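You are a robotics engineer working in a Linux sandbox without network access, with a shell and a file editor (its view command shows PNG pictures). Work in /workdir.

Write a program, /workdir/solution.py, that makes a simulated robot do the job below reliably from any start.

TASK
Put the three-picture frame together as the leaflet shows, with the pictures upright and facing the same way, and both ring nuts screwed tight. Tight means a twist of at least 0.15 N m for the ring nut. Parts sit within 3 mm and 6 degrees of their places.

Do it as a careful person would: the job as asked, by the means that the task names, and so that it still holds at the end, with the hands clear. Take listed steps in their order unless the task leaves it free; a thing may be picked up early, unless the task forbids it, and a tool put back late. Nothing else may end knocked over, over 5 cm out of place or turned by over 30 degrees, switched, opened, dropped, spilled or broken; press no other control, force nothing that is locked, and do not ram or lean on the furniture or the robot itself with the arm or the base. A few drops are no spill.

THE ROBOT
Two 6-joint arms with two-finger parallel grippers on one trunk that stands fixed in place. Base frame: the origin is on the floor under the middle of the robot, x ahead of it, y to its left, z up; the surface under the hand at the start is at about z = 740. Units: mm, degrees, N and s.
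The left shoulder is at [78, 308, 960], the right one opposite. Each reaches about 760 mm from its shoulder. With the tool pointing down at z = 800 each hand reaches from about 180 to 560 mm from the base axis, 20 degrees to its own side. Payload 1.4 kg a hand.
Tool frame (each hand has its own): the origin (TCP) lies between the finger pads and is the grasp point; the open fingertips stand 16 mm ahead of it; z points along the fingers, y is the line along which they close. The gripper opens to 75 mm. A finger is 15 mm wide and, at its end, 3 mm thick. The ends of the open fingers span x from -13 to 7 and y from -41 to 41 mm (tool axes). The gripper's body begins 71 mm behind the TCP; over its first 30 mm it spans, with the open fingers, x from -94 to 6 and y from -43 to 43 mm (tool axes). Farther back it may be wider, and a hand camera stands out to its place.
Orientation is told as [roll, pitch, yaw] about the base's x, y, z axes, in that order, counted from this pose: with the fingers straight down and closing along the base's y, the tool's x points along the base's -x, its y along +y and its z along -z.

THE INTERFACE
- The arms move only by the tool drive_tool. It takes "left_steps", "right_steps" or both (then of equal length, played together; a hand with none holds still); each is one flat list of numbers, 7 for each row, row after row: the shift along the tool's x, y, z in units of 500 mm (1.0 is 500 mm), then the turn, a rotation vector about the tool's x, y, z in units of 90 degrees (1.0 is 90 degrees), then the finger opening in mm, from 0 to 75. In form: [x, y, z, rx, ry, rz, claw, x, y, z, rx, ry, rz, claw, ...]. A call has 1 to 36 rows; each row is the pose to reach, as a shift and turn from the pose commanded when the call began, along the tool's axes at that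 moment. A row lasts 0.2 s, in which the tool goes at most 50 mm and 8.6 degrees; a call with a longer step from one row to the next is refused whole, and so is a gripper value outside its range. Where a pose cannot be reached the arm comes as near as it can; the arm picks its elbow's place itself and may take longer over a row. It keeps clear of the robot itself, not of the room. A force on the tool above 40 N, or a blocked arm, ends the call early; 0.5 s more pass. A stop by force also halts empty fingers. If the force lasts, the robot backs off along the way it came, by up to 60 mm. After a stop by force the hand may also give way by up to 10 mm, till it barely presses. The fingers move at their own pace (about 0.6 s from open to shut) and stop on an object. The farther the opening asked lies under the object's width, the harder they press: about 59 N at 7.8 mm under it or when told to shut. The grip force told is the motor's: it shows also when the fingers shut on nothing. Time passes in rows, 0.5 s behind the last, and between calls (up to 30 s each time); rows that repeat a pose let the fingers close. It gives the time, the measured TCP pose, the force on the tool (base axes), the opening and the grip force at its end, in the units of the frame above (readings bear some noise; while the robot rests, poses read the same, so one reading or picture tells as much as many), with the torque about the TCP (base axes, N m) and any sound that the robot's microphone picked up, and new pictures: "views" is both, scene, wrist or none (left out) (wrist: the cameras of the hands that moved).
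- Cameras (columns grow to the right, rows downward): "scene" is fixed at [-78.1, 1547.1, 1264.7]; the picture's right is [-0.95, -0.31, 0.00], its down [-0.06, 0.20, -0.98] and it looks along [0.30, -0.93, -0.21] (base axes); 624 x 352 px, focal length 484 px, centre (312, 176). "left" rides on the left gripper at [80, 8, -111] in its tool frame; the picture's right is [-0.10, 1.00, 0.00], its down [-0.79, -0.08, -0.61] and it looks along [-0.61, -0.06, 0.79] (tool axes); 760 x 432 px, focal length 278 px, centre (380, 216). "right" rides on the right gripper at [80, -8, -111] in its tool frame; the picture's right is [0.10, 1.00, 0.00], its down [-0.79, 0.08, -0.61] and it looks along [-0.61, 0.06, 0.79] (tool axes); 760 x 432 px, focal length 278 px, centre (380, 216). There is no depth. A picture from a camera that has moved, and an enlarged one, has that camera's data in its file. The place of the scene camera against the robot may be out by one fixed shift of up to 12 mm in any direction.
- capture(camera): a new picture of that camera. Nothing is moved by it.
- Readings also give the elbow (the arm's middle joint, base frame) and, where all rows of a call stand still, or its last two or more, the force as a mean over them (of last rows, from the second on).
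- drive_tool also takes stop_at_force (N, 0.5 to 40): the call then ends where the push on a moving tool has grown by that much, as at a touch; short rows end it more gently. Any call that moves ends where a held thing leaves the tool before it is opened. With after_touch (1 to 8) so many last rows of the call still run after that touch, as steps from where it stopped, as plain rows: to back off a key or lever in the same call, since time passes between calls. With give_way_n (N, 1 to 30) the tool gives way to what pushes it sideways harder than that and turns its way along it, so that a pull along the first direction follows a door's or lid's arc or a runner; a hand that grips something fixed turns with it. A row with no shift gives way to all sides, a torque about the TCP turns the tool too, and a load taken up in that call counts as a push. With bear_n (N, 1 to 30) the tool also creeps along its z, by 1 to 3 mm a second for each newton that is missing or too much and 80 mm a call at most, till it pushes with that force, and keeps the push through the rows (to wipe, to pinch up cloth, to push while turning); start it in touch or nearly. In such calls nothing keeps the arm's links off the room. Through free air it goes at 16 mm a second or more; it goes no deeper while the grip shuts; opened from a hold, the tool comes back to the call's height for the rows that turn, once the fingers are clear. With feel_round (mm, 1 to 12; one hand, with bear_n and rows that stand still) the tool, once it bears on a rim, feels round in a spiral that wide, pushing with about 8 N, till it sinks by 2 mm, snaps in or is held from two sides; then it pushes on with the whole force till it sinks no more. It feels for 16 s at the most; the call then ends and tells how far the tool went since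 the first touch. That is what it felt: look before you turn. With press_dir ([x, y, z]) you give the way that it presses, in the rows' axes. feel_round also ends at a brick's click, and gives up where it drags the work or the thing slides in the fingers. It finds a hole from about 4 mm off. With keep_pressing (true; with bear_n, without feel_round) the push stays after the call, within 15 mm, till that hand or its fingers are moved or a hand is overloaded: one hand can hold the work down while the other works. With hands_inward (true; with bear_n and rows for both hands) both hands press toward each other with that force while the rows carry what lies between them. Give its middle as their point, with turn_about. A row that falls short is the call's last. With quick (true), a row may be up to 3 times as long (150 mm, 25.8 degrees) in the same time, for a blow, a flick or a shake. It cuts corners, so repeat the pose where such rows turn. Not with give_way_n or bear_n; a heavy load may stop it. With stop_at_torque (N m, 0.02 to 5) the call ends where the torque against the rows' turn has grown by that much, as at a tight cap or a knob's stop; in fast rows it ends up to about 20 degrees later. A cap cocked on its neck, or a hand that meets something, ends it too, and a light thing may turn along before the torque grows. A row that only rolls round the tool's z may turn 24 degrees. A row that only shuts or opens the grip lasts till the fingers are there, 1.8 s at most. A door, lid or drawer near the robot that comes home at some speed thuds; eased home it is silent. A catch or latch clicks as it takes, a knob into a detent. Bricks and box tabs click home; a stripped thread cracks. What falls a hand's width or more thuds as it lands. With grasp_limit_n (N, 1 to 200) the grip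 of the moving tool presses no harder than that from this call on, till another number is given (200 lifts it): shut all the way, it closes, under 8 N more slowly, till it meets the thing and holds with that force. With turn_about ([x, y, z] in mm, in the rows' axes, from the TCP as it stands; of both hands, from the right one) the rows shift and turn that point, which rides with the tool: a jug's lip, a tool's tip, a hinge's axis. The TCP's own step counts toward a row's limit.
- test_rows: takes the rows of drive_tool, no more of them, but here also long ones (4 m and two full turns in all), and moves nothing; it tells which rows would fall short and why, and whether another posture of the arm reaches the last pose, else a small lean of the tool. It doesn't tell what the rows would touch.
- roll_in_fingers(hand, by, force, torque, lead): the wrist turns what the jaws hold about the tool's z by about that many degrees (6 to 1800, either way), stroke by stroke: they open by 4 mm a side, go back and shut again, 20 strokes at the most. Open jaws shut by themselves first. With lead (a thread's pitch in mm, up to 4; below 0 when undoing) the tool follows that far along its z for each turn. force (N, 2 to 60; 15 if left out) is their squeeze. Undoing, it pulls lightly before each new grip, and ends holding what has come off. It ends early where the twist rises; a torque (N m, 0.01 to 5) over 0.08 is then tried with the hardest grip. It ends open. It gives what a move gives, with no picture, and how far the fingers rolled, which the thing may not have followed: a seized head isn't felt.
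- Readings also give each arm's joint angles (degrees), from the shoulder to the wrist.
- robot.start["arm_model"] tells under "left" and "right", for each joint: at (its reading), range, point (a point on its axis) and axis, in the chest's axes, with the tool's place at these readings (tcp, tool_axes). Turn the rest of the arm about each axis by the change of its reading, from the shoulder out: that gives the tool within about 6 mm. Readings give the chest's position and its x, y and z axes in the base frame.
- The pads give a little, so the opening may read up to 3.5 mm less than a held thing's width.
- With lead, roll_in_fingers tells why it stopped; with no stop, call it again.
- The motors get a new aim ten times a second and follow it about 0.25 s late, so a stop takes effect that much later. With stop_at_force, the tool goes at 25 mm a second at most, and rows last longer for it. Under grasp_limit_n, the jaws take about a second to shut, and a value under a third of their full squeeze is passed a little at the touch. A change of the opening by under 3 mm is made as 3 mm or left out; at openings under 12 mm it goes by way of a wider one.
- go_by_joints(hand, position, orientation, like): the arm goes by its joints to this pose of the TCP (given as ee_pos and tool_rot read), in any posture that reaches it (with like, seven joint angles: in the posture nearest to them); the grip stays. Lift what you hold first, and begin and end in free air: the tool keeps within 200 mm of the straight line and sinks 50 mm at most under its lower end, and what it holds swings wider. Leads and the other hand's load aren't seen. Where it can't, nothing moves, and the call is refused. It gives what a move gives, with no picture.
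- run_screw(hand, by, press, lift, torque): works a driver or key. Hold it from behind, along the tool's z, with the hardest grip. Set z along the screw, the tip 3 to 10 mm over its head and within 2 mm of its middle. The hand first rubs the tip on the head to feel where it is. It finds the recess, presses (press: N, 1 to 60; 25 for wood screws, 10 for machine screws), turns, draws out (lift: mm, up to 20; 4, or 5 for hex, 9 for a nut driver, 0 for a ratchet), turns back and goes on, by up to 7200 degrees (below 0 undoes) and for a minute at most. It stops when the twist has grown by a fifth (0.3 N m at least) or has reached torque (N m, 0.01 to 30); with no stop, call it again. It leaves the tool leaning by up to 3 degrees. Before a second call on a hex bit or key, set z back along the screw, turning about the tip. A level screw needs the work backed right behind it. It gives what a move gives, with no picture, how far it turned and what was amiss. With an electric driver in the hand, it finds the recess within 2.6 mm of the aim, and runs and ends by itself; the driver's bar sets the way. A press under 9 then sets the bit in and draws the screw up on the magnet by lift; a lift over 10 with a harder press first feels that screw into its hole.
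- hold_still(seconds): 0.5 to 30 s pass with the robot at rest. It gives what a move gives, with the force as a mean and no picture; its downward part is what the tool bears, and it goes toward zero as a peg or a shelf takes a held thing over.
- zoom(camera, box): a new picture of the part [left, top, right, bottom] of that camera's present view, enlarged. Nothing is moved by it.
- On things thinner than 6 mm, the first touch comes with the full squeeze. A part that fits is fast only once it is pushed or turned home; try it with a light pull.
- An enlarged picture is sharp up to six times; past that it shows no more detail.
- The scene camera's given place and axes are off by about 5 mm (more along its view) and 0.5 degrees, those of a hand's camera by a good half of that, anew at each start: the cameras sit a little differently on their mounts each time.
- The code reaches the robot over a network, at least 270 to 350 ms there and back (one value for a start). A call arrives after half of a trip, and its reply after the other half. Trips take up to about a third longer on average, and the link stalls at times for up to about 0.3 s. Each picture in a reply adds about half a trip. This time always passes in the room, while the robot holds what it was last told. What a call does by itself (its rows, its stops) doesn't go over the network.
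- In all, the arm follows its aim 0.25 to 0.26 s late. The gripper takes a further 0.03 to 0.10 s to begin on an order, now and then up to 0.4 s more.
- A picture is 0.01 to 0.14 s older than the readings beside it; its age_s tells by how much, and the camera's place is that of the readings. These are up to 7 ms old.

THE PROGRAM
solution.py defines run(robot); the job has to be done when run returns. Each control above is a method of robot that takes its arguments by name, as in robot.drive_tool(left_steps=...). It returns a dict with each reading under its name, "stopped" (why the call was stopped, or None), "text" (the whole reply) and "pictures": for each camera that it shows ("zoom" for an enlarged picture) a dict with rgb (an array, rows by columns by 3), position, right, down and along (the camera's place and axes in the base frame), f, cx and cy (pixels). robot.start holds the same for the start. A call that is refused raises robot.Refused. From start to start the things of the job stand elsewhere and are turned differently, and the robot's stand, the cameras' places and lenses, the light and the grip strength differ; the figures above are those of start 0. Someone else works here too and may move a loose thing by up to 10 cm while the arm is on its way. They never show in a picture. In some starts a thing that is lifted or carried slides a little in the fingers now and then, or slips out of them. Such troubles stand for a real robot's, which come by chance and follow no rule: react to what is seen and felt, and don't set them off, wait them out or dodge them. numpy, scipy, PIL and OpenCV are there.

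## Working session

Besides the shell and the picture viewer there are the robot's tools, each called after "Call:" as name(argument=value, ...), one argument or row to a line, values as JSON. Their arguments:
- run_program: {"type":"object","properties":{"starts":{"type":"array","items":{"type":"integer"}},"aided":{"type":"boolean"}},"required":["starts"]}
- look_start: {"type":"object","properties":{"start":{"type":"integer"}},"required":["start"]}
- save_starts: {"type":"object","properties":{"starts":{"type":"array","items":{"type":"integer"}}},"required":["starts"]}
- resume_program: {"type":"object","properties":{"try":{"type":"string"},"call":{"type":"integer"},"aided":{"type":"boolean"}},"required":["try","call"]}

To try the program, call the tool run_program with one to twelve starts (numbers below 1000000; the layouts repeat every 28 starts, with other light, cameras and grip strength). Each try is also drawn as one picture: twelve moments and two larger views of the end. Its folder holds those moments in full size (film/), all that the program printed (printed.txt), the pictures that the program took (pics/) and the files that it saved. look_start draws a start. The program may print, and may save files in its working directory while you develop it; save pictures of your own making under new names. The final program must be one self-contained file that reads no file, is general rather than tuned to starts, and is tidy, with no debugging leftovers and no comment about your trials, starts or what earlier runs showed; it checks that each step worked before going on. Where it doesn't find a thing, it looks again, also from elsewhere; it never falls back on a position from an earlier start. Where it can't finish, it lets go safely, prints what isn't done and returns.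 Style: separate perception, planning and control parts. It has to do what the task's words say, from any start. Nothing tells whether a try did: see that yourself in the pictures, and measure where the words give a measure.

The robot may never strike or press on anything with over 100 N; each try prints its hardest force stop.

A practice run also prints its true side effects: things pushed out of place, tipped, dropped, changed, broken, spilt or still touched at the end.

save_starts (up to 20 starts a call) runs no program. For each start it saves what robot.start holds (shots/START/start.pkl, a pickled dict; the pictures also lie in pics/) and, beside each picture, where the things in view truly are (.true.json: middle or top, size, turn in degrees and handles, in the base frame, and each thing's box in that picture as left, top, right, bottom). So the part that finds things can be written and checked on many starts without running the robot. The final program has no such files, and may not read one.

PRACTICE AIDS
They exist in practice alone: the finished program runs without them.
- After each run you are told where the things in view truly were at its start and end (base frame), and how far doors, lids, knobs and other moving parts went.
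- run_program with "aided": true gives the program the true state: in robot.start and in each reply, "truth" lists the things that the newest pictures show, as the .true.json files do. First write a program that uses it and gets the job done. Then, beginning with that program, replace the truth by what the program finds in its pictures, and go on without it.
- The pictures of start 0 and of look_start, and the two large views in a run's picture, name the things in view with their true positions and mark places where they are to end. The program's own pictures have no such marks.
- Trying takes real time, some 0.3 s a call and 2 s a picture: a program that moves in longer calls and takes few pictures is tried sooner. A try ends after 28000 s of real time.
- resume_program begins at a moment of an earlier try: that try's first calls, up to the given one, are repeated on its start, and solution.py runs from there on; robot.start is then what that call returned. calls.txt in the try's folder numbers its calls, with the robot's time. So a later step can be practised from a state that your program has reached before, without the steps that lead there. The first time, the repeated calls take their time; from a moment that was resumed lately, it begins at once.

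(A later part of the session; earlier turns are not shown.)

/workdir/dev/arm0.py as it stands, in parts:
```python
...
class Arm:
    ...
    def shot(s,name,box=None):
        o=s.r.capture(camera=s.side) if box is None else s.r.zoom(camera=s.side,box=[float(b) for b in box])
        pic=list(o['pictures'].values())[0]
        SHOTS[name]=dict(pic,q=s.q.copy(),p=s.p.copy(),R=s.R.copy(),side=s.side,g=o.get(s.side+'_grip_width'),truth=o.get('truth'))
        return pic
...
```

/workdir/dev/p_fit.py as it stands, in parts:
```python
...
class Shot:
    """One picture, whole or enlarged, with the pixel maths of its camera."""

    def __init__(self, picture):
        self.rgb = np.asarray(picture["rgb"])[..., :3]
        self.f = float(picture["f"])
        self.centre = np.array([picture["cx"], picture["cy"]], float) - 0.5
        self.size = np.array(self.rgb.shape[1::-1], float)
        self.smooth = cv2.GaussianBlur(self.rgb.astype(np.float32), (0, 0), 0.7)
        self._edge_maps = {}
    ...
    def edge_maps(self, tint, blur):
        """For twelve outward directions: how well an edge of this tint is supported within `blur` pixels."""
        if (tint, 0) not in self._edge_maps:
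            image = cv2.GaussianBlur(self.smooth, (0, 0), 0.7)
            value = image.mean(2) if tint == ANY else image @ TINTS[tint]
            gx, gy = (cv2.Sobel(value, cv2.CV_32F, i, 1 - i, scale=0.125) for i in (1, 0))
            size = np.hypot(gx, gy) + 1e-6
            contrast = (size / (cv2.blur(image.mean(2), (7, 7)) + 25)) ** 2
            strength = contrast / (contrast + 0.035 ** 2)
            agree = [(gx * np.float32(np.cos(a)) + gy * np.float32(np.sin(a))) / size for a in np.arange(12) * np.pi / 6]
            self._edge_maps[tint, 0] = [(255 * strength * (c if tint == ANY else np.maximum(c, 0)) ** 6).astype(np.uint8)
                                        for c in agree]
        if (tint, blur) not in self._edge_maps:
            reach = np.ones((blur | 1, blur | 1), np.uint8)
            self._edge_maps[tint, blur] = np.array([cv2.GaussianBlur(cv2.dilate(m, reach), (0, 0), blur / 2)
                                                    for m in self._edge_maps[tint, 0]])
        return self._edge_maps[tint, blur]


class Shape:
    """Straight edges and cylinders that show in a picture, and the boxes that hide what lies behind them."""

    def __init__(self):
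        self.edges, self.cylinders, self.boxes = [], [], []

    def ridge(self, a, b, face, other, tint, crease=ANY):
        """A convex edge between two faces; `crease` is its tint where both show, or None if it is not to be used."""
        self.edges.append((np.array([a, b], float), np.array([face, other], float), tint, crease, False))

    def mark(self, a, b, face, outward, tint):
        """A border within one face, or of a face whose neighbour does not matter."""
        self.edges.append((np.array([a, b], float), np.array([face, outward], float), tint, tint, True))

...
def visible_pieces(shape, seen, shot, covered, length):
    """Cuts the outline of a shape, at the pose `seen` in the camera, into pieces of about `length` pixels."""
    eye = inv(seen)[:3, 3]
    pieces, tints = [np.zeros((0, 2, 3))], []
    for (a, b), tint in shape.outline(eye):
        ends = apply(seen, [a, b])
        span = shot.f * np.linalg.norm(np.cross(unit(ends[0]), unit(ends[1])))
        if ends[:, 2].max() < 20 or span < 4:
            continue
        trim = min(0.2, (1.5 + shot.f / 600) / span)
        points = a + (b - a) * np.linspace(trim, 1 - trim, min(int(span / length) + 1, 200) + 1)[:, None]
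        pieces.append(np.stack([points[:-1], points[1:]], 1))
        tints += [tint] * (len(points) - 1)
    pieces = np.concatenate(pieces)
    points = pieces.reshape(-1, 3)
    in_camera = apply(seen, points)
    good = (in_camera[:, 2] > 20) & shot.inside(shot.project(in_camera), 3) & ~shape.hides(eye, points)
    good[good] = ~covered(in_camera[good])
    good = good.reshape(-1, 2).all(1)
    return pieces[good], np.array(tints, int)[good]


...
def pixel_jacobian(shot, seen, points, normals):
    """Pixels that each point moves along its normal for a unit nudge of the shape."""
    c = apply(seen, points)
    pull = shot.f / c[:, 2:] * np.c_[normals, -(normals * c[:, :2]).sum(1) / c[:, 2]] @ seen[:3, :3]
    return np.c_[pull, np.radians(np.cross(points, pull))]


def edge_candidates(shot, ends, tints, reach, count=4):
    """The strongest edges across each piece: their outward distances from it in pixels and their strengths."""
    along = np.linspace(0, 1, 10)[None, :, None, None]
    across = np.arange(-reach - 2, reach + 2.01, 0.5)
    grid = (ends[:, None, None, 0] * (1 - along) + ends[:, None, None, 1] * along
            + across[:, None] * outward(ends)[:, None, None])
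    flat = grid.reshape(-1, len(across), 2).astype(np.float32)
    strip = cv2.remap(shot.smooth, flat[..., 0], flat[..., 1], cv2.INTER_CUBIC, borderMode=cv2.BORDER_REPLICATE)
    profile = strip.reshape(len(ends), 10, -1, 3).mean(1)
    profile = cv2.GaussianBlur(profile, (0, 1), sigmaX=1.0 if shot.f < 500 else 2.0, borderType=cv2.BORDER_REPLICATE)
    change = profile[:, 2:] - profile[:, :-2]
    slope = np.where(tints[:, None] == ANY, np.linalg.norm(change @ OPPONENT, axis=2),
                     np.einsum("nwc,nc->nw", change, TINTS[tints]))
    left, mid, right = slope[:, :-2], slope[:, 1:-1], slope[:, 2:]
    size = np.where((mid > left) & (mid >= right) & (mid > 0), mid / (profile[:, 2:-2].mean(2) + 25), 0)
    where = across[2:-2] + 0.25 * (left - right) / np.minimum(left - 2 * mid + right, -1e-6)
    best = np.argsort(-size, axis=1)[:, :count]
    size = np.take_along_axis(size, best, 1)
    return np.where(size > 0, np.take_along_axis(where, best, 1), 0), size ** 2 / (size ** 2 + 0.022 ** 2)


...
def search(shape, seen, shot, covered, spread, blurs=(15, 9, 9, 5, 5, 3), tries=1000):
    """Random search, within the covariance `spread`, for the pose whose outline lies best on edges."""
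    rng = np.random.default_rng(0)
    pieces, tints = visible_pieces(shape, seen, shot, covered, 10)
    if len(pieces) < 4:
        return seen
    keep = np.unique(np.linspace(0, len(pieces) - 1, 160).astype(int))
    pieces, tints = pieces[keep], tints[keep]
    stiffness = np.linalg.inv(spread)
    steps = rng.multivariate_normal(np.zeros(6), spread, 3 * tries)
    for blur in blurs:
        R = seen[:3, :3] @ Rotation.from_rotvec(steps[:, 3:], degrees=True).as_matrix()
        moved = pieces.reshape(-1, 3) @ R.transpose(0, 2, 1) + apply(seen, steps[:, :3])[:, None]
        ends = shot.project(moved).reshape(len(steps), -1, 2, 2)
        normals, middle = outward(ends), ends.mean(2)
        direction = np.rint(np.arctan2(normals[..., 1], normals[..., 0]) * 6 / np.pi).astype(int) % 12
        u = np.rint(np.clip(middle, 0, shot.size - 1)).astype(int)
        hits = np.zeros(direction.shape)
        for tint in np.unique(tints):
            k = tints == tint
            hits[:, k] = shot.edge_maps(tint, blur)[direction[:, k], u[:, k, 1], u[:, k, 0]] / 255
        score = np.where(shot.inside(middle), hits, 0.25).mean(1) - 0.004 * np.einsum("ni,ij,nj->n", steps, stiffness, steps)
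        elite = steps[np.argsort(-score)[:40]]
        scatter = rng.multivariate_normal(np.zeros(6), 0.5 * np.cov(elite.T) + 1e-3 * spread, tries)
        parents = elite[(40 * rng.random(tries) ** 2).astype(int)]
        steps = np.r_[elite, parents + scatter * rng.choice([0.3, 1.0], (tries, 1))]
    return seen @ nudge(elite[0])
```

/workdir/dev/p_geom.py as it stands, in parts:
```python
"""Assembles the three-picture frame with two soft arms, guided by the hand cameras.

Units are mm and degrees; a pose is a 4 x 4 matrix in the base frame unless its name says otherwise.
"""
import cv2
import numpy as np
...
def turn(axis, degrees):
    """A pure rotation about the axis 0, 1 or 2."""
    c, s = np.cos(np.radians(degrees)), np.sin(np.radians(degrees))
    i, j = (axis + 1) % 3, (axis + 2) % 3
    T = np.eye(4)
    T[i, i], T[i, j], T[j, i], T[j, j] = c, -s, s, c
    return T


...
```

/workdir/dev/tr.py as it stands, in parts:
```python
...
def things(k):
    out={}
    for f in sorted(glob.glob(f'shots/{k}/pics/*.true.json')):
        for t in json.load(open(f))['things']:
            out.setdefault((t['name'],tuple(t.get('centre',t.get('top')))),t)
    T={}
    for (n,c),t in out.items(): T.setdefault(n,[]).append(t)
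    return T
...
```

View /workdir/view/a.png

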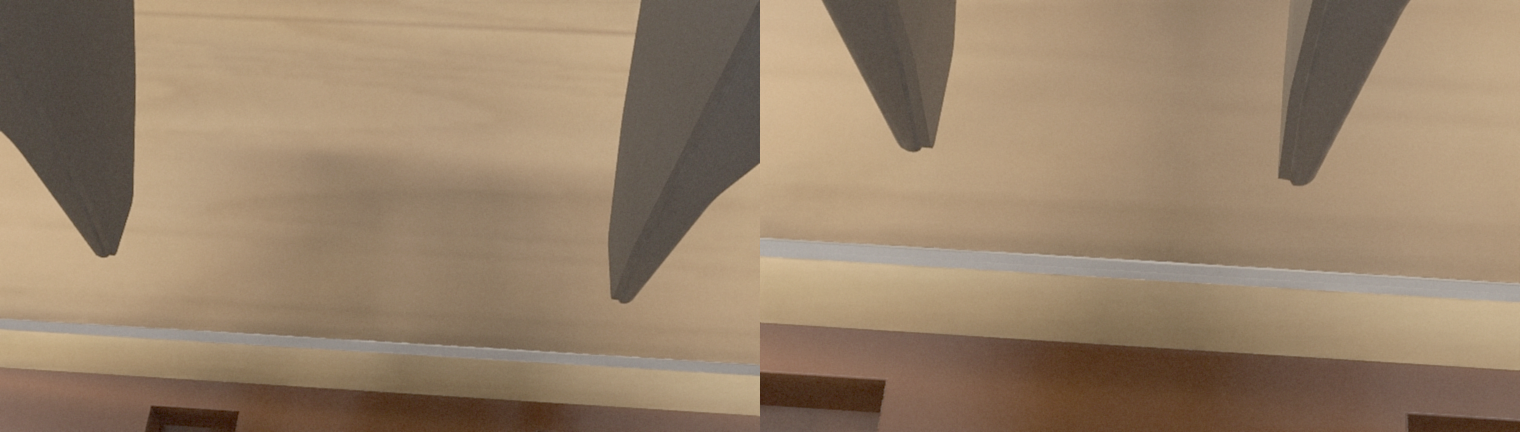

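```bash
cd /workdir; mkdir -p src; cat > src/p1_geom.py <<'E'
"""Assembles the three-picture frame with two soft arms, guided by the hand cameras.

Units are mm and degrees. A pose is a 4 x 4 matrix, in the base frame unless its name says otherwise; most of the
geometry also takes stacks of poses. A nudge is a six-vector: a shift and a rotation vector along a pose's own axes.
"""
import itertools
from functools import cached_property

import cv2
import numpy as np
from scipy.linalg import block_diag
from scipy.spatial.transform import Rotation

# ======================================================================================================================
# Geometry
# ======================================================================================================================

EX, EY, EZ = np.eye(3)


def pose(p=(0, 0, 0), R=np.eye(3)):
    p, R = np.asarray(p, float), np.asarray(R, float)
    T = np.zeros(np.broadcast_shapes(p.shape[:-1], R.shape[:-2]) + (4, 4))
    T[..., :3, :3], T[..., :3, 3], T[..., 3, 3] = R, p, 1
    return T


def shift(x=0.0, y=0.0, z=0.0):
    return pose(np.stack(np.broadcast_arrays(x, y, z), -1))


def turn(axis, degrees):
    """A pure rotation about the axis 0, 1 or 2."""
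    c, s = np.cos(np.radians(degrees)), np.sin(np.radians(degrees))
    i, j = (axis + 1) % 3, (axis + 2) % 3
    T = pose(np.zeros(np.shape(degrees) + (3,)))
    T[..., i, i], T[..., i, j], T[..., j, i], T[..., j, j] = c, -s, s, c
    return T


def inv(T):
    R = np.swapaxes(T[..., :3, :3], -1, -2)
    return pose(-(R @ T[..., :3, 3:])[..., 0], R)


def apply(T, points):
    moved = np.asarray(points, float) @ np.swapaxes(T[..., :3, :3], -1, -2)
    return moved + (T[..., None, :3, 3] if T.ndim > 2 else T[:3, 3])


def nudge(d):
    d = np.asarray(d, float)
    return pose(d[..., :3], Rotation.from_rotvec(d[..., 3:], degrees=True).as_matrix())


def offset(A, B):
    """The nudge that takes A to B."""
    D = inv(A) @ B
    return np.concatenate([D[..., :3, 3], Rotation.from_matrix(D[..., :3, :3]).as_rotvec(degrees=True)], -1)


def adjoint(T):
    """Turns a nudge of the pose T into the same motion as a nudge of the frame that T is given in."""
    R, p = T[:3, :3], T[:3, 3]
    return np.block([[R, np.radians(np.cross(p, R.T).T)], [np.zeros((3, 3)), R]])


def spread(*sigmas):
    return np.diag(np.square(np.hstack(sigmas).astype(float)))


def unit(v):
    return v / np.maximum(np.linalg.norm(v, axis=-1, keepdims=True), 1e-9)


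def tilt_of(T):
    return np.degrees(np.arccos(np.clip(T[..., 2, 2], -1, 1)))


def wrap(degrees, period=360.0):
    return (degrees + period / 2) % period - period / 2


def corners_of(box):
    return np.array(list(itertools.product(*np.transpose(box))), float)


def stack(poses):
    return np.concatenate([np.reshape(T, (-1, 4, 4)) for T in poses])


# ======================================================================================================================
# The robot's build
# ======================================================================================================================

SENSE = {"left": -1, "right": 1}
FINGERS_DOWN = turn(1, 180)
JOINT_AXES = (2, 1, 1, 1, 0, 2)
JOINT_ZEROS = np.array([0, 0, 90, 90, 90, 0])
JOINT_PLACES = np.array([(0, 0, 0), (20, 0, 0), (0, 0, 264), (245, 0, 60), (0, 0, -74), (0, 0, 0)], float)
JOINT_RANGES = np.array([(-140, -80, 26, -83, 8, -112), (165, 110, 168, 83, 172, 112)], float)
FLANGE = shift(-44, 0, -166.3) @ FINGERS_DOWN
LINK_WEIGHTS = np.array([0, 11.8, 9.8, 4.4, 3.9, 6.9])
LINK_MIDDLES = np.array([(0, 0, 0), (0, 0, 132), (125, 0, 55), (20, 0, -50), (0, 0, -35), (-10, 0, -70)], float)
WIDEST = 75.0


def shoulder(side):
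    return np.array([60.0, -300.0 * SENSE[side], 960.0])


def joint_senses(side):
    s = SENSE[side]
    return np.array([s, 1, 1, 1, -s, -s])


def links(side, q):
    """The poses of the six joints and, last, of the tool."""
    angles = (np.asarray(q, float) - JOINT_ZEROS) * joint_senses(side)
    poses = [pose(shoulder(side))]
    for k, axis in enumerate(JOINT_AXES):
        poses.append(poses[-1] @ pose(JOINT_PLACES[k]) @ turn(axis, angles[..., k]))
    return np.stack(poses[1:] + [poses[-1] @ FLANGE], -3)


def tool_at(side, q):
    return links(side, q)[..., 6, :, :]


def joints_for(side, T):
    """The joint angles, elbow up, that give the tool this pose; NaN where there are none within the ranges."""
    wrist = T @ inv(FLANGE)
    x, y, z = np.moveaxis(wrist[..., :3, 3] - shoulder(side), -1, 0)
    azimuth = np.degrees(np.arctan2(y, x))
    R = turn(2, -azimuth) @ wrist
    pitch = np.arctan2(R[..., 0, 2], R[..., 2, 2])
    out, up = np.hypot(x, y) - 20 + 74 * np.sin(pitch), z + 74 * np.cos(pitch)
    upper, fore = 264, np.hypot(245, 60)
    bend = (out ** 2 + up ** 2 - upper ** 2 - fore ** 2) / (2 * upper * fore)
    bend = np.arccos(np.where(np.abs(bend) < 1, bend, np.nan))
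    lift = np.arctan2(out, up) - np.arctan2(fore * np.sin(bend), upper + fore * np.cos(bend))
    elbow = bend + np.arctan2(60, 245)
    angles = np.stack([np.radians(azimuth), lift, elbow - np.pi / 2, pitch + np.pi / 2 - lift - elbow,
                       np.arcsin(np.clip(-R[..., 1, 2], -1, 1)), np.arctan2(R[..., 1, 0], R[..., 1, 1])], -1)
    q = np.degrees(angles) * joint_senses(side) + JOINT_ZEROS
    allowed = np.all((q >= JOINT_RANGES[0]) & (q <= JOINT_RANGES[1]), -1)
    return np.where(allowed[..., None], q, np.nan)


def joint_jacobian(side, q):
    """The nudge of the tool for one degree of each joint."""
    poses = links(side, q)
    return np.stack([adjoint(inv(poses[6]) @ poses[k])[:, 3 + axis] for k, axis in enumerate(JOINT_AXES)], 1) * joint_senses(side)


def weight_torques(side, q):
    """Roughly the torques, in N m, with which the arm's own weight loads its joints."""
    poses = links(side, q)[..., :6, :3, :]
    middles = (poses[..., :3] @ LINK_MIDDLES[..., None])[..., 0] + poses[..., 3]
    torques = []
    for k, axis in enumerate(JOINT_AXES):
        lever = ((middles[..., k:, :] - poses[..., k:k + 1, :, 3]) * LINK_WEIGHTS[k:, None]).sum(-2) / 1000
        torques.append((np.cross(lever, -EZ) * poses[..., k, :, axis]).sum(-1))
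    return np.stack(torques, -1) * joint_senses(side)


def camera_mount(side):
    """The hand camera's drawn pose on the tool; its axes are the picture's right, its down and the way it looks."""
    s = -SENSE[side]
    axes = np.array([[-0.0975 * s, 0.995, 0], [-0.786, -0.077 * s, -0.613], [-0.61, -0.06 * s, 0.79]]).T
    return pose((80, 8 * s, -111), Rotation.from_matrix(axes).as_matrix())


def finger_section(z):
    """A finger's far end along the tool's x, and its thickness, at this height along the tool's z."""
    return np.interp(z, (-56, -44, -28, -8, 16), (-94, -94, -52, -30, -7)), np.interp(z, (-56, -20, -8, 16), (25, 10, 6.5, 3))


def gripper_boxes(opening):
    """Boxes in the tool frame that enclose the hand, apart from its camera."""
    boxes = [((-94, -max(43, opening / 2 + 25), -101), (7, max(43, opening / 2 + 25), -50)), ((-82, -38, -200), (-6, 38, -101))]
    levels = (16, 12, 8, 4, 0, -6, -12, -20, -28, -36, -50)
    for front, back in zip(levels, levels[1:]):
        far, thickness = finger_section(back)
        boxes += [((far, opening / 2, back), (7, opening / 2 + thickness, front)),
                  ((far, -opening / 2 - thickness, back), (7, -opening / 2, front))]
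    return np.array(boxes, float)


def gripper_balls(opening):
    """Balls (x, y, z, radius) in the tool frame that stand for the whole hand in clearance checks."""
    balls = []
    for z in (16, 12, 8, 4, 0, -5, -10, -16, -22, -28, -34, -39, -44, -50):
        far, thickness = finger_section(z)
        across = (far, 7) if z < 16 else (far, -2.5, 2.5, 7)
        balls += [(x, s * y, z, 0) for x in across for y in (opening / 2, opening / 2 + thickness) for s in (-1, 1)]
    balls += [(x, y, z, 8) for x in np.linspace(-88, 0, 7) for y in np.linspace(-37, 37, 6) for z in (-60, -90)]
    balls += [(x, 0, -122, r) for x, r in ((88, 22), (60, 16), (35, 16), (10, 16))]
    balls += [(-44, 0, -120, 36), (-44, 0, -166, 48), (-44, 0, -215, 48)]
    return np.array(balls, float)


E
cat > src/p2_fit.py <<'E'
# ======================================================================================================================
# Perception: fitting the outlines of known shapes to pictures
# ======================================================================================================================

# The way in which the colour changes on leaving a thing across its edge. ANY has no fixed way; NONE is not used.
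NONE, ANY, DARK, TEAL, BRASS, GOLD, PALE, INK = range(-1, 7)
TINTS = np.array([[0, 0, 0], [0.4, 0.4, 0.2], [0.7, -0.28, -0.28], [-0.25, -0.25, 0.8], [-0.5, -0.5, 0.3],
                  [-0.15, -0.3, -0.55], [0.25, 0.35, 0.4]], np.float32)
OPPONENT = np.array([[1 / 3, 0.8, 0.4], [1 / 3, -0.8, 0.4], [1 / 3, 0.0, -0.8]], np.float32)


class Shot:
    """One picture, whole or enlarged, with the pixel maths of its camera."""

    def __init__(self, picture):
        self.rgb = np.asarray(picture["rgb"])[..., :3]
        self.f = float(picture["f"])
        self.centre = np.array([picture["cx"], picture["cy"]], float) - 0.5
        self.size = np.array(self.rgb.shape[1::-1], float)
        self.smooth = cv2.GaussianBlur(self.rgb.astype(np.float32), (0, 0), 0.7)
        self._edge_maps = {}

    def project(self, points):
        return self.f * points[..., :2] / np.maximum(points[..., 2:], 1.0) + self.centre

    def rays(self, pixels):
        pixels = np.asarray(pixels, float)
        return np.concatenate([(pixels - self.centre) / self.f, np.ones(pixels.shape[:-1] + (1,))], -1)

    def inside(self, pixels, margin=0.0):
        return np.all((pixels >= margin) & (pixels <= self.size - 1 - margin), axis=-1)

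    def lookup(self, image, pixels):
        u = np.rint(np.clip(pixels, 0, self.size - 1)).astype(int)
        return image[u[..., 1], u[..., 0]]

    def edge_maps(self, tint, blur):
        """For twelve outward directions: how well an edge of this tint is supported within `blur` pixels."""
        if (tint, 0) not in self._edge_maps:
            image = cv2.GaussianBlur(self.smooth, (0, 0), 0.7)
            value = image.mean(2) if tint == ANY else image @ TINTS[tint]
            gx, gy = (cv2.Sobel(value, cv2.CV_32F, i, 1 - i, scale=0.125) for i in (1, 0))
            size = np.hypot(gx, gy) + 1e-6
            contrast = (size / (cv2.blur(image.mean(2), (7, 7)) + 25)) ** 2
            strength = 255 * contrast / (contrast + 0.035 ** 2)
            maps = []
            for angle in np.arange(12, dtype=np.float32) * np.float32(np.pi / 6):
                agree = (gx * np.cos(angle) + gy * np.sin(angle)) / size
                agree = np.square(agree if tint == ANY else np.maximum(agree, 0))
                maps.append((strength * agree * agree * agree).astype(np.uint8))
            self._edge_maps[tint, 0] = maps
        if (tint, blur) not in self._edge_maps:
            reach = np.ones((blur | 1, blur | 1), np.uint8)
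            self._edge_maps[tint, blur] = np.array([cv2.GaussianBlur(cv2.dilate(m, reach), (0, 0), blur / 2)
                                                    for m in self._edge_maps[tint, 0]])
        return self._edge_maps[tint, blur]


class Shape:
    """Straight edges and cylinders that show in a picture, and the boxes that hide what lies behind them."""

    def __init__(self):
        self.edges, self.cylinders, self.boxes = [], [], np.zeros((0, 2, 3))

    def ridge(self, a, b, face, other, tint, crease=NONE):
        """A convex edge between two faces; `crease` is its tint where both of them show."""
        self.edges.append((np.array([a, b], float), np.array([face, other], float), tint, crease, False))

    def mark(self, a, b, face, outward, tint):
        """A border within one face, or of a face whose neighbour does not matter."""
        self.edges.append((np.array([a, b], float), np.array([face, outward], float), tint, tint, True))

    def patch(self, corners, face, tint):
        """The border of a patch whose corners run counter-clockwise about the normal of its face."""
        for a, b in zip(corners, np.roll(corners, -1, 0)):
            self.mark(a, b, face, np.cross(b - a, face), tint)

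    def loft(self, rings, tint, crease=NONE):
        """A body through counter-clockwise rings of corners, from the lowest ring to the highest."""
        rings = np.asarray(rings, float)
        ahead = np.roll(rings, -1, 1)
        sides = unit(np.cross((ahead - rings)[:-1], np.diff(rings, axis=0)))
        faces = np.concatenate([np.broadcast_to(-EZ, rings[:1].shape), sides, np.broadcast_to(EZ, rings[:1].shape)])
        for level, k in np.ndindex(*rings.shape[:2]):
            self.ridge(rings[level, k], ahead[level, k], faces[level, k], faces[level + 1, k], tint, crease)
            if level < len(sides) and np.cross(sides[level, k - 1], sides[level, k])[2] > 0:
                self.ridge(rings[level, k], rings[level + 1, k], sides[level, k - 1], sides[level, k], tint, crease)

    def cylinder(self, a, b, radius, tint):
        self.cylinders.append((np.array([a, b], float), radius, tint))

    def solid(self, low, high):
        self.boxes = np.concatenate([self.boxes, [[low, high]]])

    @cached_property
    def _edge_table(self):
        return [np.array(column) for column in zip(*self.edges)]

    def outline(self, eye):
        """The edges seen from this point: their ends, ordered so that the outside lies to the left, and their tints."""
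        ends, faces, tints, creases, flat = self._edge_table
        facing = np.einsum("nfi,ni->nf", faces, unit(eye - ends.mean(1)))
        both = ~flat & (facing.min(1) > 0.02)
        tints = np.where(both, creases, tints)
        keep = np.where(flat, facing[:, 0] > 0.1, facing.max(1) > 0.02) & (tints != NONE)
        ends, out, tints = ends[keep], np.where((flat | both)[:, None], faces[:, 1], faces.sum(1))[keep], tints[keep]
        if self.cylinders:
            axes, radii, kinds = (np.array(column) for column in zip(*self.cylinders))
            along, toward = unit(axes[:, 1] - axes[:, 0]), eye - axes[:, 0]
            toward = toward - along * (along * toward).sum(1, keepdims=True)
            near = np.minimum(radii / np.linalg.norm(toward, axis=1), 0.99)[:, None]
            for sign in (-1, 1):
                aside = radii[:, None] * (near * unit(toward) + sign * np.sqrt(1 - near ** 2) * np.cross(along, unit(toward)))
                ends, out, tints = np.r_[ends, axes + aside[:, None]], np.r_[out, aside], np.r_[tints, kinds]
        ordered = (np.cross(ends[:, 1] - ends[:, 0], ends[:, 0] - eye) * out).sum(1) > 0
        return np.where(ordered[:, None, None], ends, ends[:, ::-1]), tints


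def hidden(points, blockers):
    """Which points, given in the camera, lie behind one of the blockers: (pose in the camera, boxes, growth)."""
    result = np.zeros(len(points), bool)
    for seen, boxes, grow in blockers:
        back = inv(seen)
        eye, ray = back[:3, 3], points @ back[:3, :3].T
        ray = np.where(np.abs(ray) < 1e-6, 1e-6, ray)[:, None]
        a, b = (boxes[:, 0] - grow - eye) / ray, (boxes[:, 1] + grow - eye) / ray
        enter, leave = np.minimum(a, b).max(2), np.maximum(a, b).min(2)
        result |= ((enter < leave) & (enter < 1) & (enter > 0)).any(1)
    return result


def visible_pieces(shape, seen, shot, blockers, length=None):
    """Cuts the outline of a shape, at the pose `seen` in the camera, into pieces of about `length` pixels."""
    length = length or 14 * (shot.f / 278) ** 0.5
    ends, tints = shape.outline(inv(seen)[:3, 3])
    rays = unit(apply(seen, ends))
    span = shot.f * np.linalg.norm(np.cross(rays[:, 0], rays[:, 1]), axis=1)
    counts = np.where(span > 3, np.minimum(span // length + 1, 200), 0).astype(int)
    edge = np.repeat(np.arange(len(ends)), counts)
    index = np.arange(len(edge)) - np.repeat(np.cumsum(counts) - counts, counts)
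    trim = np.minimum(0.2, (1.5 + shot.f / 600) / span[edge])[:, None]
    along = trim + (1 - 2 * trim) * (index[:, None] + (0, 1)) / counts[edge, None]
    pieces = ends[edge, :1] + along[..., None] * (ends[edge, 1:] - ends[edge, :1])
    points = apply(seen, pieces.reshape(-1, 3))
    good = (points[:, 2] > 20) & shot.inside(shot.project(points), 3)
    good[good] = ~hidden(points[good], [(seen, shape.boxes, -0.4)] + blockers)
    good = good.reshape(-1, 2).all(1)
    return pieces[good], tints[edge[good]]


def outward(ends):
    return unit(ends[..., 1, :] - ends[..., 0, :]) @ np.array([[0.0, -1.0], [1.0, 0.0]])


def pixel_jacobian(shot, seen, points, normals):
    """Pixels that each point moves along its normal for a unit nudge of the shape."""
    c = apply(seen, points)
    pull = shot.f / c[:, 2:] * np.c_[normals, -(normals * c[:, :2]).sum(1) / c[:, 2]] @ seen[:3, :3]
    return np.c_[pull, np.radians(np.cross(points, pull))]


def edge_candidates(shot, ends, tints, reach, count=4):
    """The strongest edges across each piece: their outward distances from it in pixels and their strengths."""
    along = np.linspace(0, 1, 10)[None, :, None, None]
    across = np.arange(-reach - 2, reach + 2.01, 0.5)
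    grid = (ends[:, None, None, 0] * (1 - along) + ends[:, None, None, 1] * along
            + across[:, None] * outward(ends)[:, None, None])
    flat = grid.reshape(-1, len(across), 2).astype(np.float32)
    strip = cv2.remap(shot.smooth, flat[..., 0], flat[..., 1], cv2.INTER_CUBIC, borderMode=cv2.BORDER_REPLICATE)
    profile = strip.reshape(len(ends), 10, -1, 3).mean(1)
    profile = cv2.GaussianBlur(profile, (0, 1), sigmaX=1.0 if shot.f < 500 else 2.0, borderType=cv2.BORDER_REPLICATE)
    change = profile[:, 2:] - profile[:, :-2]
    slope = np.where(tints[:, None] == ANY, np.linalg.norm(change @ OPPONENT, axis=2),
                     np.einsum("nwc,nc->nw", change, TINTS[tints]))
    left, mid, right = slope[:, :-2], slope[:, 1:-1], slope[:, 2:]
    size = np.where((mid > left) & (mid >= right) & (mid > 0), mid / (profile[:, 2:-2].mean(2) + 25), 0)
    where = across[2:-2] + 0.25 * (left - right) / np.minimum(left - 2 * mid + right, -1e-6)
    best = np.argsort(-size, axis=1)[:, :count]
    size = np.take_along_axis(size, best, 1)
    return np.where(size > 0, np.take_along_axis(where, best, 1), 0), size ** 2 / (size ** 2 + 0.022 ** 2)


class Fit:
    """A shape's pose in the camera, the information (inverse covariance) that the picture gave about it,
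    the share of its outline that was found, and the number of pieces in that outline."""

    def __init__(self, seen, information=np.zeros((6, 6)), support=0.0, pieces=0):
        self.seen, self.information, self.support, self.pieces = seen, information, support, pieces


def refine(shape, seen, shot, blockers, doubt, prior, slack=(1.6, 0.8, 0.5)):
    """Pulls the outline onto the edges nearby. `doubt` is the covariance of the pose `prior`; `slack` tells
    how far off, in mm, edges are looked for in each round."""
    stiffness = np.linalg.inv(doubt)
    fit = Fit(seen)
    for give in slack:
        pieces, tints = visible_pieces(shape, seen, shot, blockers)
        if len(pieces) < 3:
            return Fit(seen)
        ends = shot.project(apply(seen, pieces))
        per_mm = shot.f / apply(seen, pieces.mean(1))[:, 2]
        where, strength = edge_candidates(shot, ends, tints, int(np.clip(2.5 * give * np.median(per_mm), 3, 40)))
        J = pixel_jacobian(shot, seen, pieces.mean(1), outward(ends))
        noise = 1.5 * np.hypot(0.35, 0.08 * per_mm)
        home, step = offset(seen, prior), np.zeros(6)
        for part in np.linspace(0, 1, 10):
            sigma = (np.maximum(give * per_mm, noise) ** (1 - part) * noise ** part)[:, None]
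            weight = strength * np.exp(-0.5 * ((where - (J @ step)[:, None]) / sigma) ** 2)
            weight /= weight.sum(1, keepdims=True) + 0.15
            scaled = weight * (1.5 / sigma) ** 2
            information = J.T @ (scaled.sum(1)[:, None] * J)
            step = np.linalg.solve(information + stiffness, J.T @ (scaled * where).sum(1) + stiffness @ home)
        seen = seen @ nudge(step)
        fit = Fit(seen, information, float(weight.sum(1).mean() / 0.87), len(J))
    return fit


def search(shape, seen, shot, blockers, doubt, blurs, tries=600):
    """Random search, within the covariance `doubt`, for the pose whose outline lies best on edges."""
    rng = np.random.default_rng(0)
    stiffness = np.linalg.inv(doubt)
    steps = rng.multivariate_normal(np.zeros(6), doubt, 4 * tries)
    best = seen
    for blur in blurs:
        pieces, tints = visible_pieces(shape, best, shot, blockers, 10)
        if len(pieces) < 4:
            break
        keep = np.unique(np.linspace(0, len(pieces) - 1, 130).astype(int))
        pieces, tints = pieces[keep], tints[keep]
        ends = shot.project(apply(seen @ nudge(steps), pieces.reshape(-1, 3))).reshape(len(steps), -1, 2, 2)
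        normals, middle = outward(ends), ends.mean(2)
        direction = np.rint(np.arctan2(normals[..., 1], normals[..., 0]) * 6 / np.pi).astype(int) % 12
        u = np.rint(np.clip(middle, 0, shot.size - 1)).astype(int)
        hits = np.zeros(direction.shape)
        for tint in np.unique(tints):
            k = tints == tint
            hits[:, k] = shot.edge_maps(tint, blur)[direction[:, k], u[:, k, 1], u[:, k, 0]] / 255
        score = np.where(shot.inside(middle), hits, 0.25).mean(1) - 0.004 * np.einsum("ni,ij,nj->n", steps, stiffness, steps)
        elite = steps[np.argsort(-score)[:30]]
        scatter = rng.multivariate_normal(np.zeros(6), 0.5 * np.cov(elite.T) + 1e-3 * doubt, tries)
        steps = np.r_[elite, elite[(30 * rng.random(tries) ** 2).astype(int)] + scatter * rng.choice([0.3, 1.0], (tries, 1))]
        best = seen @ nudge(elite[0])
    return best


def fit_shape(shape, expected, shot, blockers, doubt):
    """The best fit near the expected pose; a search comes first where the outline may lie far from it."""
    pieces, _ = visible_pieces(shape, expected, shot, blockers)
    if len(pieces) < 4:
        return Fit(expected)
    J = pixel_jacobian(shot, expected, pieces.mean(1), outward(shot.project(apply(expected, pieces))))
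    pixels = np.sqrt(np.einsum("ni,ij,nj->n", J, doubt, J).mean())
    loose = pixels * apply(expected, pieces.mean(1))[:, 2].mean() / shot.f > 0.6
    fit = refine(shape, expected, shot, blockers, doubt, expected, (1.6, 0.8, 0.5) if loose else (0.8, 0.5))
    if loose or fit.support < 0.7:
        blurs = (25, 15, 15, 9, 9, 5, 5, 3) if pixels > 20 else (15, 9, 9, 5, 5, 3) if pixels > 6 else (9, 5, 5, 3)
        other = refine(shape, search(shape, expected, shot, blockers, 1.5 * doubt, blurs), shot, blockers, doubt, expected)
        if other.support > fit.support + 0.02 and other.pieces > 0.5 * fit.pieces:
            return other
    return fit


E
cat > src/p3_parts.py <<'E'
# ======================================================================================================================
# The things of the job. Seen from the robot, x runs through the finished frame, y along it and z up.
# ======================================================================================================================

D = dict(rod=141.2, r=2.1, s1=40.57, s2=121.6, sx=10.35, sy=9.33, w=17.1, bz=-1.9, hz=-5.1, hin=19.5,
         px=10, py=9, gd=4, gw=3.5, pb=0.5, cw=35, ct=2.5, cb=0.5, hw=17, hl=150, hh=16, hr=3.4, hy=141.2, hb=14.1,
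         nr=8.25, nh=14, nc=0.9, nz=24, nR=11, nt=2, nb=3.0, fx=7, fz=16, f2=-7, f3=-30, t1=3, t2=8)
TABLE = 740.0
RAIL_TOP = 773.0
SOCKET_DEPTH = 8.0
SOCKETS = (-121.6, -40.55, 40.55, 121.6)
ROD = 141.2
ROD_TOP = 100.0


def ring_of(points, z):
    return np.c_[points, np.full(len(points), z)]


def rectangle(x, y):
    return np.array([(x, -y), (x, y), (-x, y), (-x, -y)], float)


def circle(radius, count=24):
    angles = np.arange(count) * 2 * np.pi / count
    return radius * np.c_[np.cos(angles), np.sin(angles)]


def finger_shape(opening, D=D):
    shape = Shape()
    for s in (-1, 1):
        y = s * opening / 2
        shape.mark((D["fx"], y, D["fz"]), (D["f2"], y, D["fz"]), -EZ, -s * EY, DARK)
        shape.mark((D["f2"], y, D["fz"]), (D["f3"], y, -8), EX, -s * EY, DARK)
        shape.mark((D["fx"], y + s * D["t1"], 14), (D["fx"], y + s * D["t2"], -14), EX, s * EY, DARK)
        shape.mark((D["fx"], y, D["fz"]), (D["fx"], y + s * 3, D["fz"]), EX, EZ, DARK)
    return shape


def foot_shape(D=D):
    """The foot rail in its holder, from the middle of its top face."""
    shape, w = Shape(), D["w"]
    shape.solid((-w, -150, -16), (w, 150, 0))
    for s in (-1, 1):
        shape.ridge((s * w, -150, 0), (s * w, 150, 0), EZ, s * EX, DARK)
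        shape.ridge((-w, s * 150, 0), (w, s * 150, 0), EZ, s * EY, DARK)
        shape.mark((s * w, -140, D["bz"]), (s * w, 140, D["bz"]), s * EX, EZ, GOLD)
        shape.mark((s * D["hin"], -148, D["hz"]), (s * D["hin"], 148, D["hz"]), s * EX, -EZ, DARK)
        shape.cylinder((0, s * D["rod"], 3), (0, s * D["rod"], 84), D["r"], BRASS)
    for y in (-D["s2"], -D["s1"], D["s1"], D["s2"]):
        shape.patch(ring_of(rectangle(D["sx"], D["sy"]) + (0, y), 0), EZ, DARK)
    return shape


def post_shape(D=D):
    """A post from the middle of its lower end; the grooves face along y."""
    def section(inset):
        x, y, slot, floor = D["px"] - inset, D["py"] - inset, D["gw"] + inset, D["py"] - D["gd"] - inset
        half = np.array([(x, y), (slot, y), (slot, floor), (-slot, floor), (-slot, y), (-x, y)])
        return np.r_[half, -half]
    shape = Shape()
    shape.loft([ring_of(section(0), 0), ring_of(section(0), 86)], TEAL, ANY)
    shape.solid((D["gw"], -D["py"], 0), (D["px"], D["py"], 86))
    shape.solid((-D["px"], -D["py"], 0), (-D["gw"], D["py"], 86))
    shape.solid((-D["px"], D["gd"] - D["py"], 0), (D["px"], D["py"] - D["gd"], 86))
    return shape


def card_shape(D=D):
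    """A picture from the middle of its lower edge; it faces along -x."""
    shape = Shape()
    shape.loft([ring_of(rectangle(D["ct"], D["cw"]), z) for z in (0, 70)], ANY, ANY)
    shape.solid((-2.5, -35, 0), (2.5, 35, 70))
    return shape


def head_shape(D=D):
    """The head rail from the middle of its underside."""
    shape = Shape()
    shape.loft([ring_of(rectangle(D["hw"], D["hl"]), z) for z in (0, D["hh"])], DARK)
    shape.solid((-17, -150, 0), (17, 150, 16))
    for s in (-1, 1):
        shape.patch(ring_of(circle(D["hr"], 10) + (0, s * D["hy"]), D["hh"]), EZ, DARK)
        shape.mark((s * D["hw"], -140, D["hb"]), (s * D["hw"], 140, D["hb"]), s * EX, EZ, GOLD)
    return shape


def nut_shape(D=D):
    """A ring nut from the middle of its seating face; one looks through its ring along x."""
    shape, r, c, h = Shape(), D["nr"], D["nc"], D["nh"]
    shape.loft([ring_of(circle(radius), z) for radius, z in ((r - c, 0), (r, c), (r, h - c), (r - c, h))], BRASS)
    for box in ((5.8, 5.8), (7.6, 3), (3, 7.6)):
        shape.solid((-box[0], -box[1], 0), (box[0], box[1], h))
    ring = np.c_[np.zeros(12), circle(D["nR"], 12) + (0, D["nz"])]
    for a, b in zip(ring, np.roll(ring, -1, 0)):
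        if a[2] + b[2] > 2 * D["nz"] - 19:
            shape.cylinder(a, b, D["nt"], BRASS)
    return shape


E
cat > src/p5_map.py <<'E'
# ======================================================================================================================
# Perception: one Kalman filter over the errors of both arms and the poses of all things
# ======================================================================================================================

class Hand:
    """Where a tool truly is: its arm's readings, put right by what has been learned of that arm.

    The errors are the joints' offsets, their sag under the arm's weight and their backlash, then a nudge of the tool
    that holds only near the present posture, and a nudge of the camera on its mount.
    """
    OFFSET, SAG, BACKLASH, DRIFT, MOUNT = (slice(k, k + 6) for k in range(0, 30, 6))
    USUAL_TORQUES = np.array([0, 9, 5.5, 0.4, 0, 0])
    DRIFT_DOUBT = spread([0.8] * 3, [0.3] * 3)
    DOUBT = block_diag(spread([2.0] * 6, 0.01, 0.12, 0.4, 1.2, 1.2, 0.01, 0.05, 0.03, 0.02, 0.03, 0.04, 0.03),
                       DRIFT_DOUBT, spread([2.5] * 3, [0.3] * 3))

    def __init__(self, side):
        self.side, self.block = side, None
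        self.errors = np.zeros(30)
        self.errors[self.BACKLASH] = 0.15, 0.04, 0.0, 0.0, 0.07, 0.05
        self.reading, self.play, self.opening = None, np.zeros(6), WIDEST

    def bias(self, q):
        return self.errors[self.OFFSET] + self.errors[self.SAG] * (weight_torques(self.side, q) - self.USUAL_TORQUES)

    @property
    def joints(self):
        return self.reading + self.bias(self.reading) + self.errors[self.BACKLASH] * self.play

    @property
    def pose(self):
        return tool_at(self.side, self.joints) @ nudge(self.errors[self.DRIFT])

    @property
    def mount(self):
        return camera_mount(self.side) @ nudge(self.errors[self.MOUNT])

    @property
    def camera(self):
        return self.pose @ self.mount

    def joints_for(self, T):
        return joints_for(self.side, T @ inv(nudge(self.errors[self.DRIFT])))

    def jacobian(self, size):
        J = joint_jacobian(self.side, self.joints)
        load = weight_torques(self.side, self.reading) - self.USUAL_TORQUES
        H = np.zeros((6, size))
        H[:, self.block] = np.hstack([J, J * load, J * self.play, np.eye(6), np.zeros((6, 6))])
        return H

    def camera_jacobian(self, size):
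        H = adjoint(inv(self.mount)) @ self.jacobian(size)
        H[:, self.block][:, self.MOUNT] = np.eye(6)
        return H

    def correct(self, step):
        self.errors += step


class Thing:
    """A thing of some kind, at a place on its carrier: a hand, another thing, or None for the table."""

    def __init__(self, kind, place, carrier=None):
        self.kind, self.place, self.carrier, self.block = kind, place, carrier, None

    @property
    def pose(self):
        return self.place if self.carrier is None else self.carrier.pose @ self.place

    def jacobian(self, size):
        H = np.zeros((6, size)) if self.carrier is None else adjoint(inv(self.place)) @ self.carrier.jacobian(size)
        H[:, self.block] = np.eye(6)
        return H

    def correct(self, step):
        self.place = self.place @ nudge(step)


class Map:
    """The two hands, the things, and the joint covariance of all that is unknown about them."""
    FIT_FLOOR = spread([0.08] * 3, [0.08] * 3)

    def __init__(self):
        self.P, self.things = np.zeros((0, 0)), []
        self.hands = {side: Hand(side) for side in SENSE}
        for hand in self.hands.values():
            self._enter(hand, Hand.DOUBT)

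    def _enter(self, body, doubt):
        body.block = slice(len(self.P), len(self.P) + len(doubt))
        self.P = block_diag(self.P, doubt)

    def add(self, kind, place, doubt, carrier=None):
        thing = Thing(kind, place, carrier)
        self._enter(thing, doubt)
        self.things.append(thing)
        return thing

    def remove(self, thing):
        self.things.remove(thing)

    def put(self, thing, place, doubt, carrier=None):
        """Forgets what was known of a thing's place and starts from this one."""
        thing.place, thing.carrier = place, carrier
        self.P[thing.block], self.P[:, thing.block] = 0, 0
        self.P[thing.block, thing.block] = doubt

    def loosen(self, thing, doubt):
        self.P[thing.block, thing.block] += doubt

    def moved(self, hand, degrees):
        """The error that was local to a hand's posture fades as the arm leaves that posture."""
        keep = np.exp(-degrees / 30)
        drift = slice(hand.block.start + Hand.DRIFT.start, hand.block.start + Hand.DRIFT.stop)
        hand.errors[Hand.DRIFT] *= keep
        self.P[drift] *= keep
        self.P[:, drift] *= keep
        self.P[drift, drift] += (1 - keep ** 2) * Hand.DRIFT_DOUBT

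    def _update(self, H, gain, pull):
        """A Kalman step in information form: `pull` is the measurement times its information `gain`."""
        lever = self.P @ H.T @ np.linalg.inv(np.eye(len(H)) + gain @ H @ self.P @ H.T)
        step = lever @ pull
        self.P = self.P - lever @ gain @ H @ self.P
        self.P = (self.P + self.P.T) / 2
        for body in [*self.hands.values(), *self.things]:
            body.correct(step[body.block])

    def relative(self, body, base):
        """A body's pose on another body, the rows that tie its nudge to the state, and its covariance."""
        place = inv(base.pose) @ body.pose
        H = body.jacobian(len(self.P)) - adjoint(inv(place)) @ base.jacobian(len(self.P))
        return place, H, H @ self.P @ H.T

    def expect(self, body, hand):
        """The same for a body's pose in a hand's camera."""
        seen = inv(hand.camera) @ body.pose
        H = body.jacobian(len(self.P)) - adjoint(inv(seen)) @ hand.camera_jacobian(len(self.P))
        return seen, H, H @ self.P @ H.T + 1e-6 * np.eye(6)

    def saw(self, body, hand, fit):
        """Takes in a fit that was made with the present expectation as its prior."""
        seen, H, doubt = self.expect(body, hand)
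        temper = np.linalg.inv(4 * np.eye(6) + fit.information @ self.FIT_FLOOR)
        self._update(H, temper @ fit.information, temper @ (fit.information + np.linalg.inv(doubt)) @ offset(seen, fit.seen))

    def rests(self, thing, point, height, sigma, base=None):
        """Takes in that a point of a thing is at this height, over the floor or over another thing's origin."""
        place, H = (thing.pose, thing.jacobian(len(self.P))) if base is None else self.relative(thing, base)[:2]
        row = np.r_[place[2, :3], np.radians(np.cross(point, place[2, :3]))][None] @ H
        self._update(row, np.eye(1) / sigma ** 2, np.array([height - apply(place, point)[2]]) / sigma ** 2)

    def blockers(self, hand, but=None):
        """What may hide something from a hand's camera."""
        back = inv(hand.camera)
        found = [(back @ other.pose, gripper_boxes(other.opening), 0.7 if other is hand else 4.0)
                 for other in self.hands.values() if other is not but]
        return found + [(back @ thing.pose, thing.kind.screen, 0.5) for thing in self.things if thing is not but]


E
```

```text
(no output)
```

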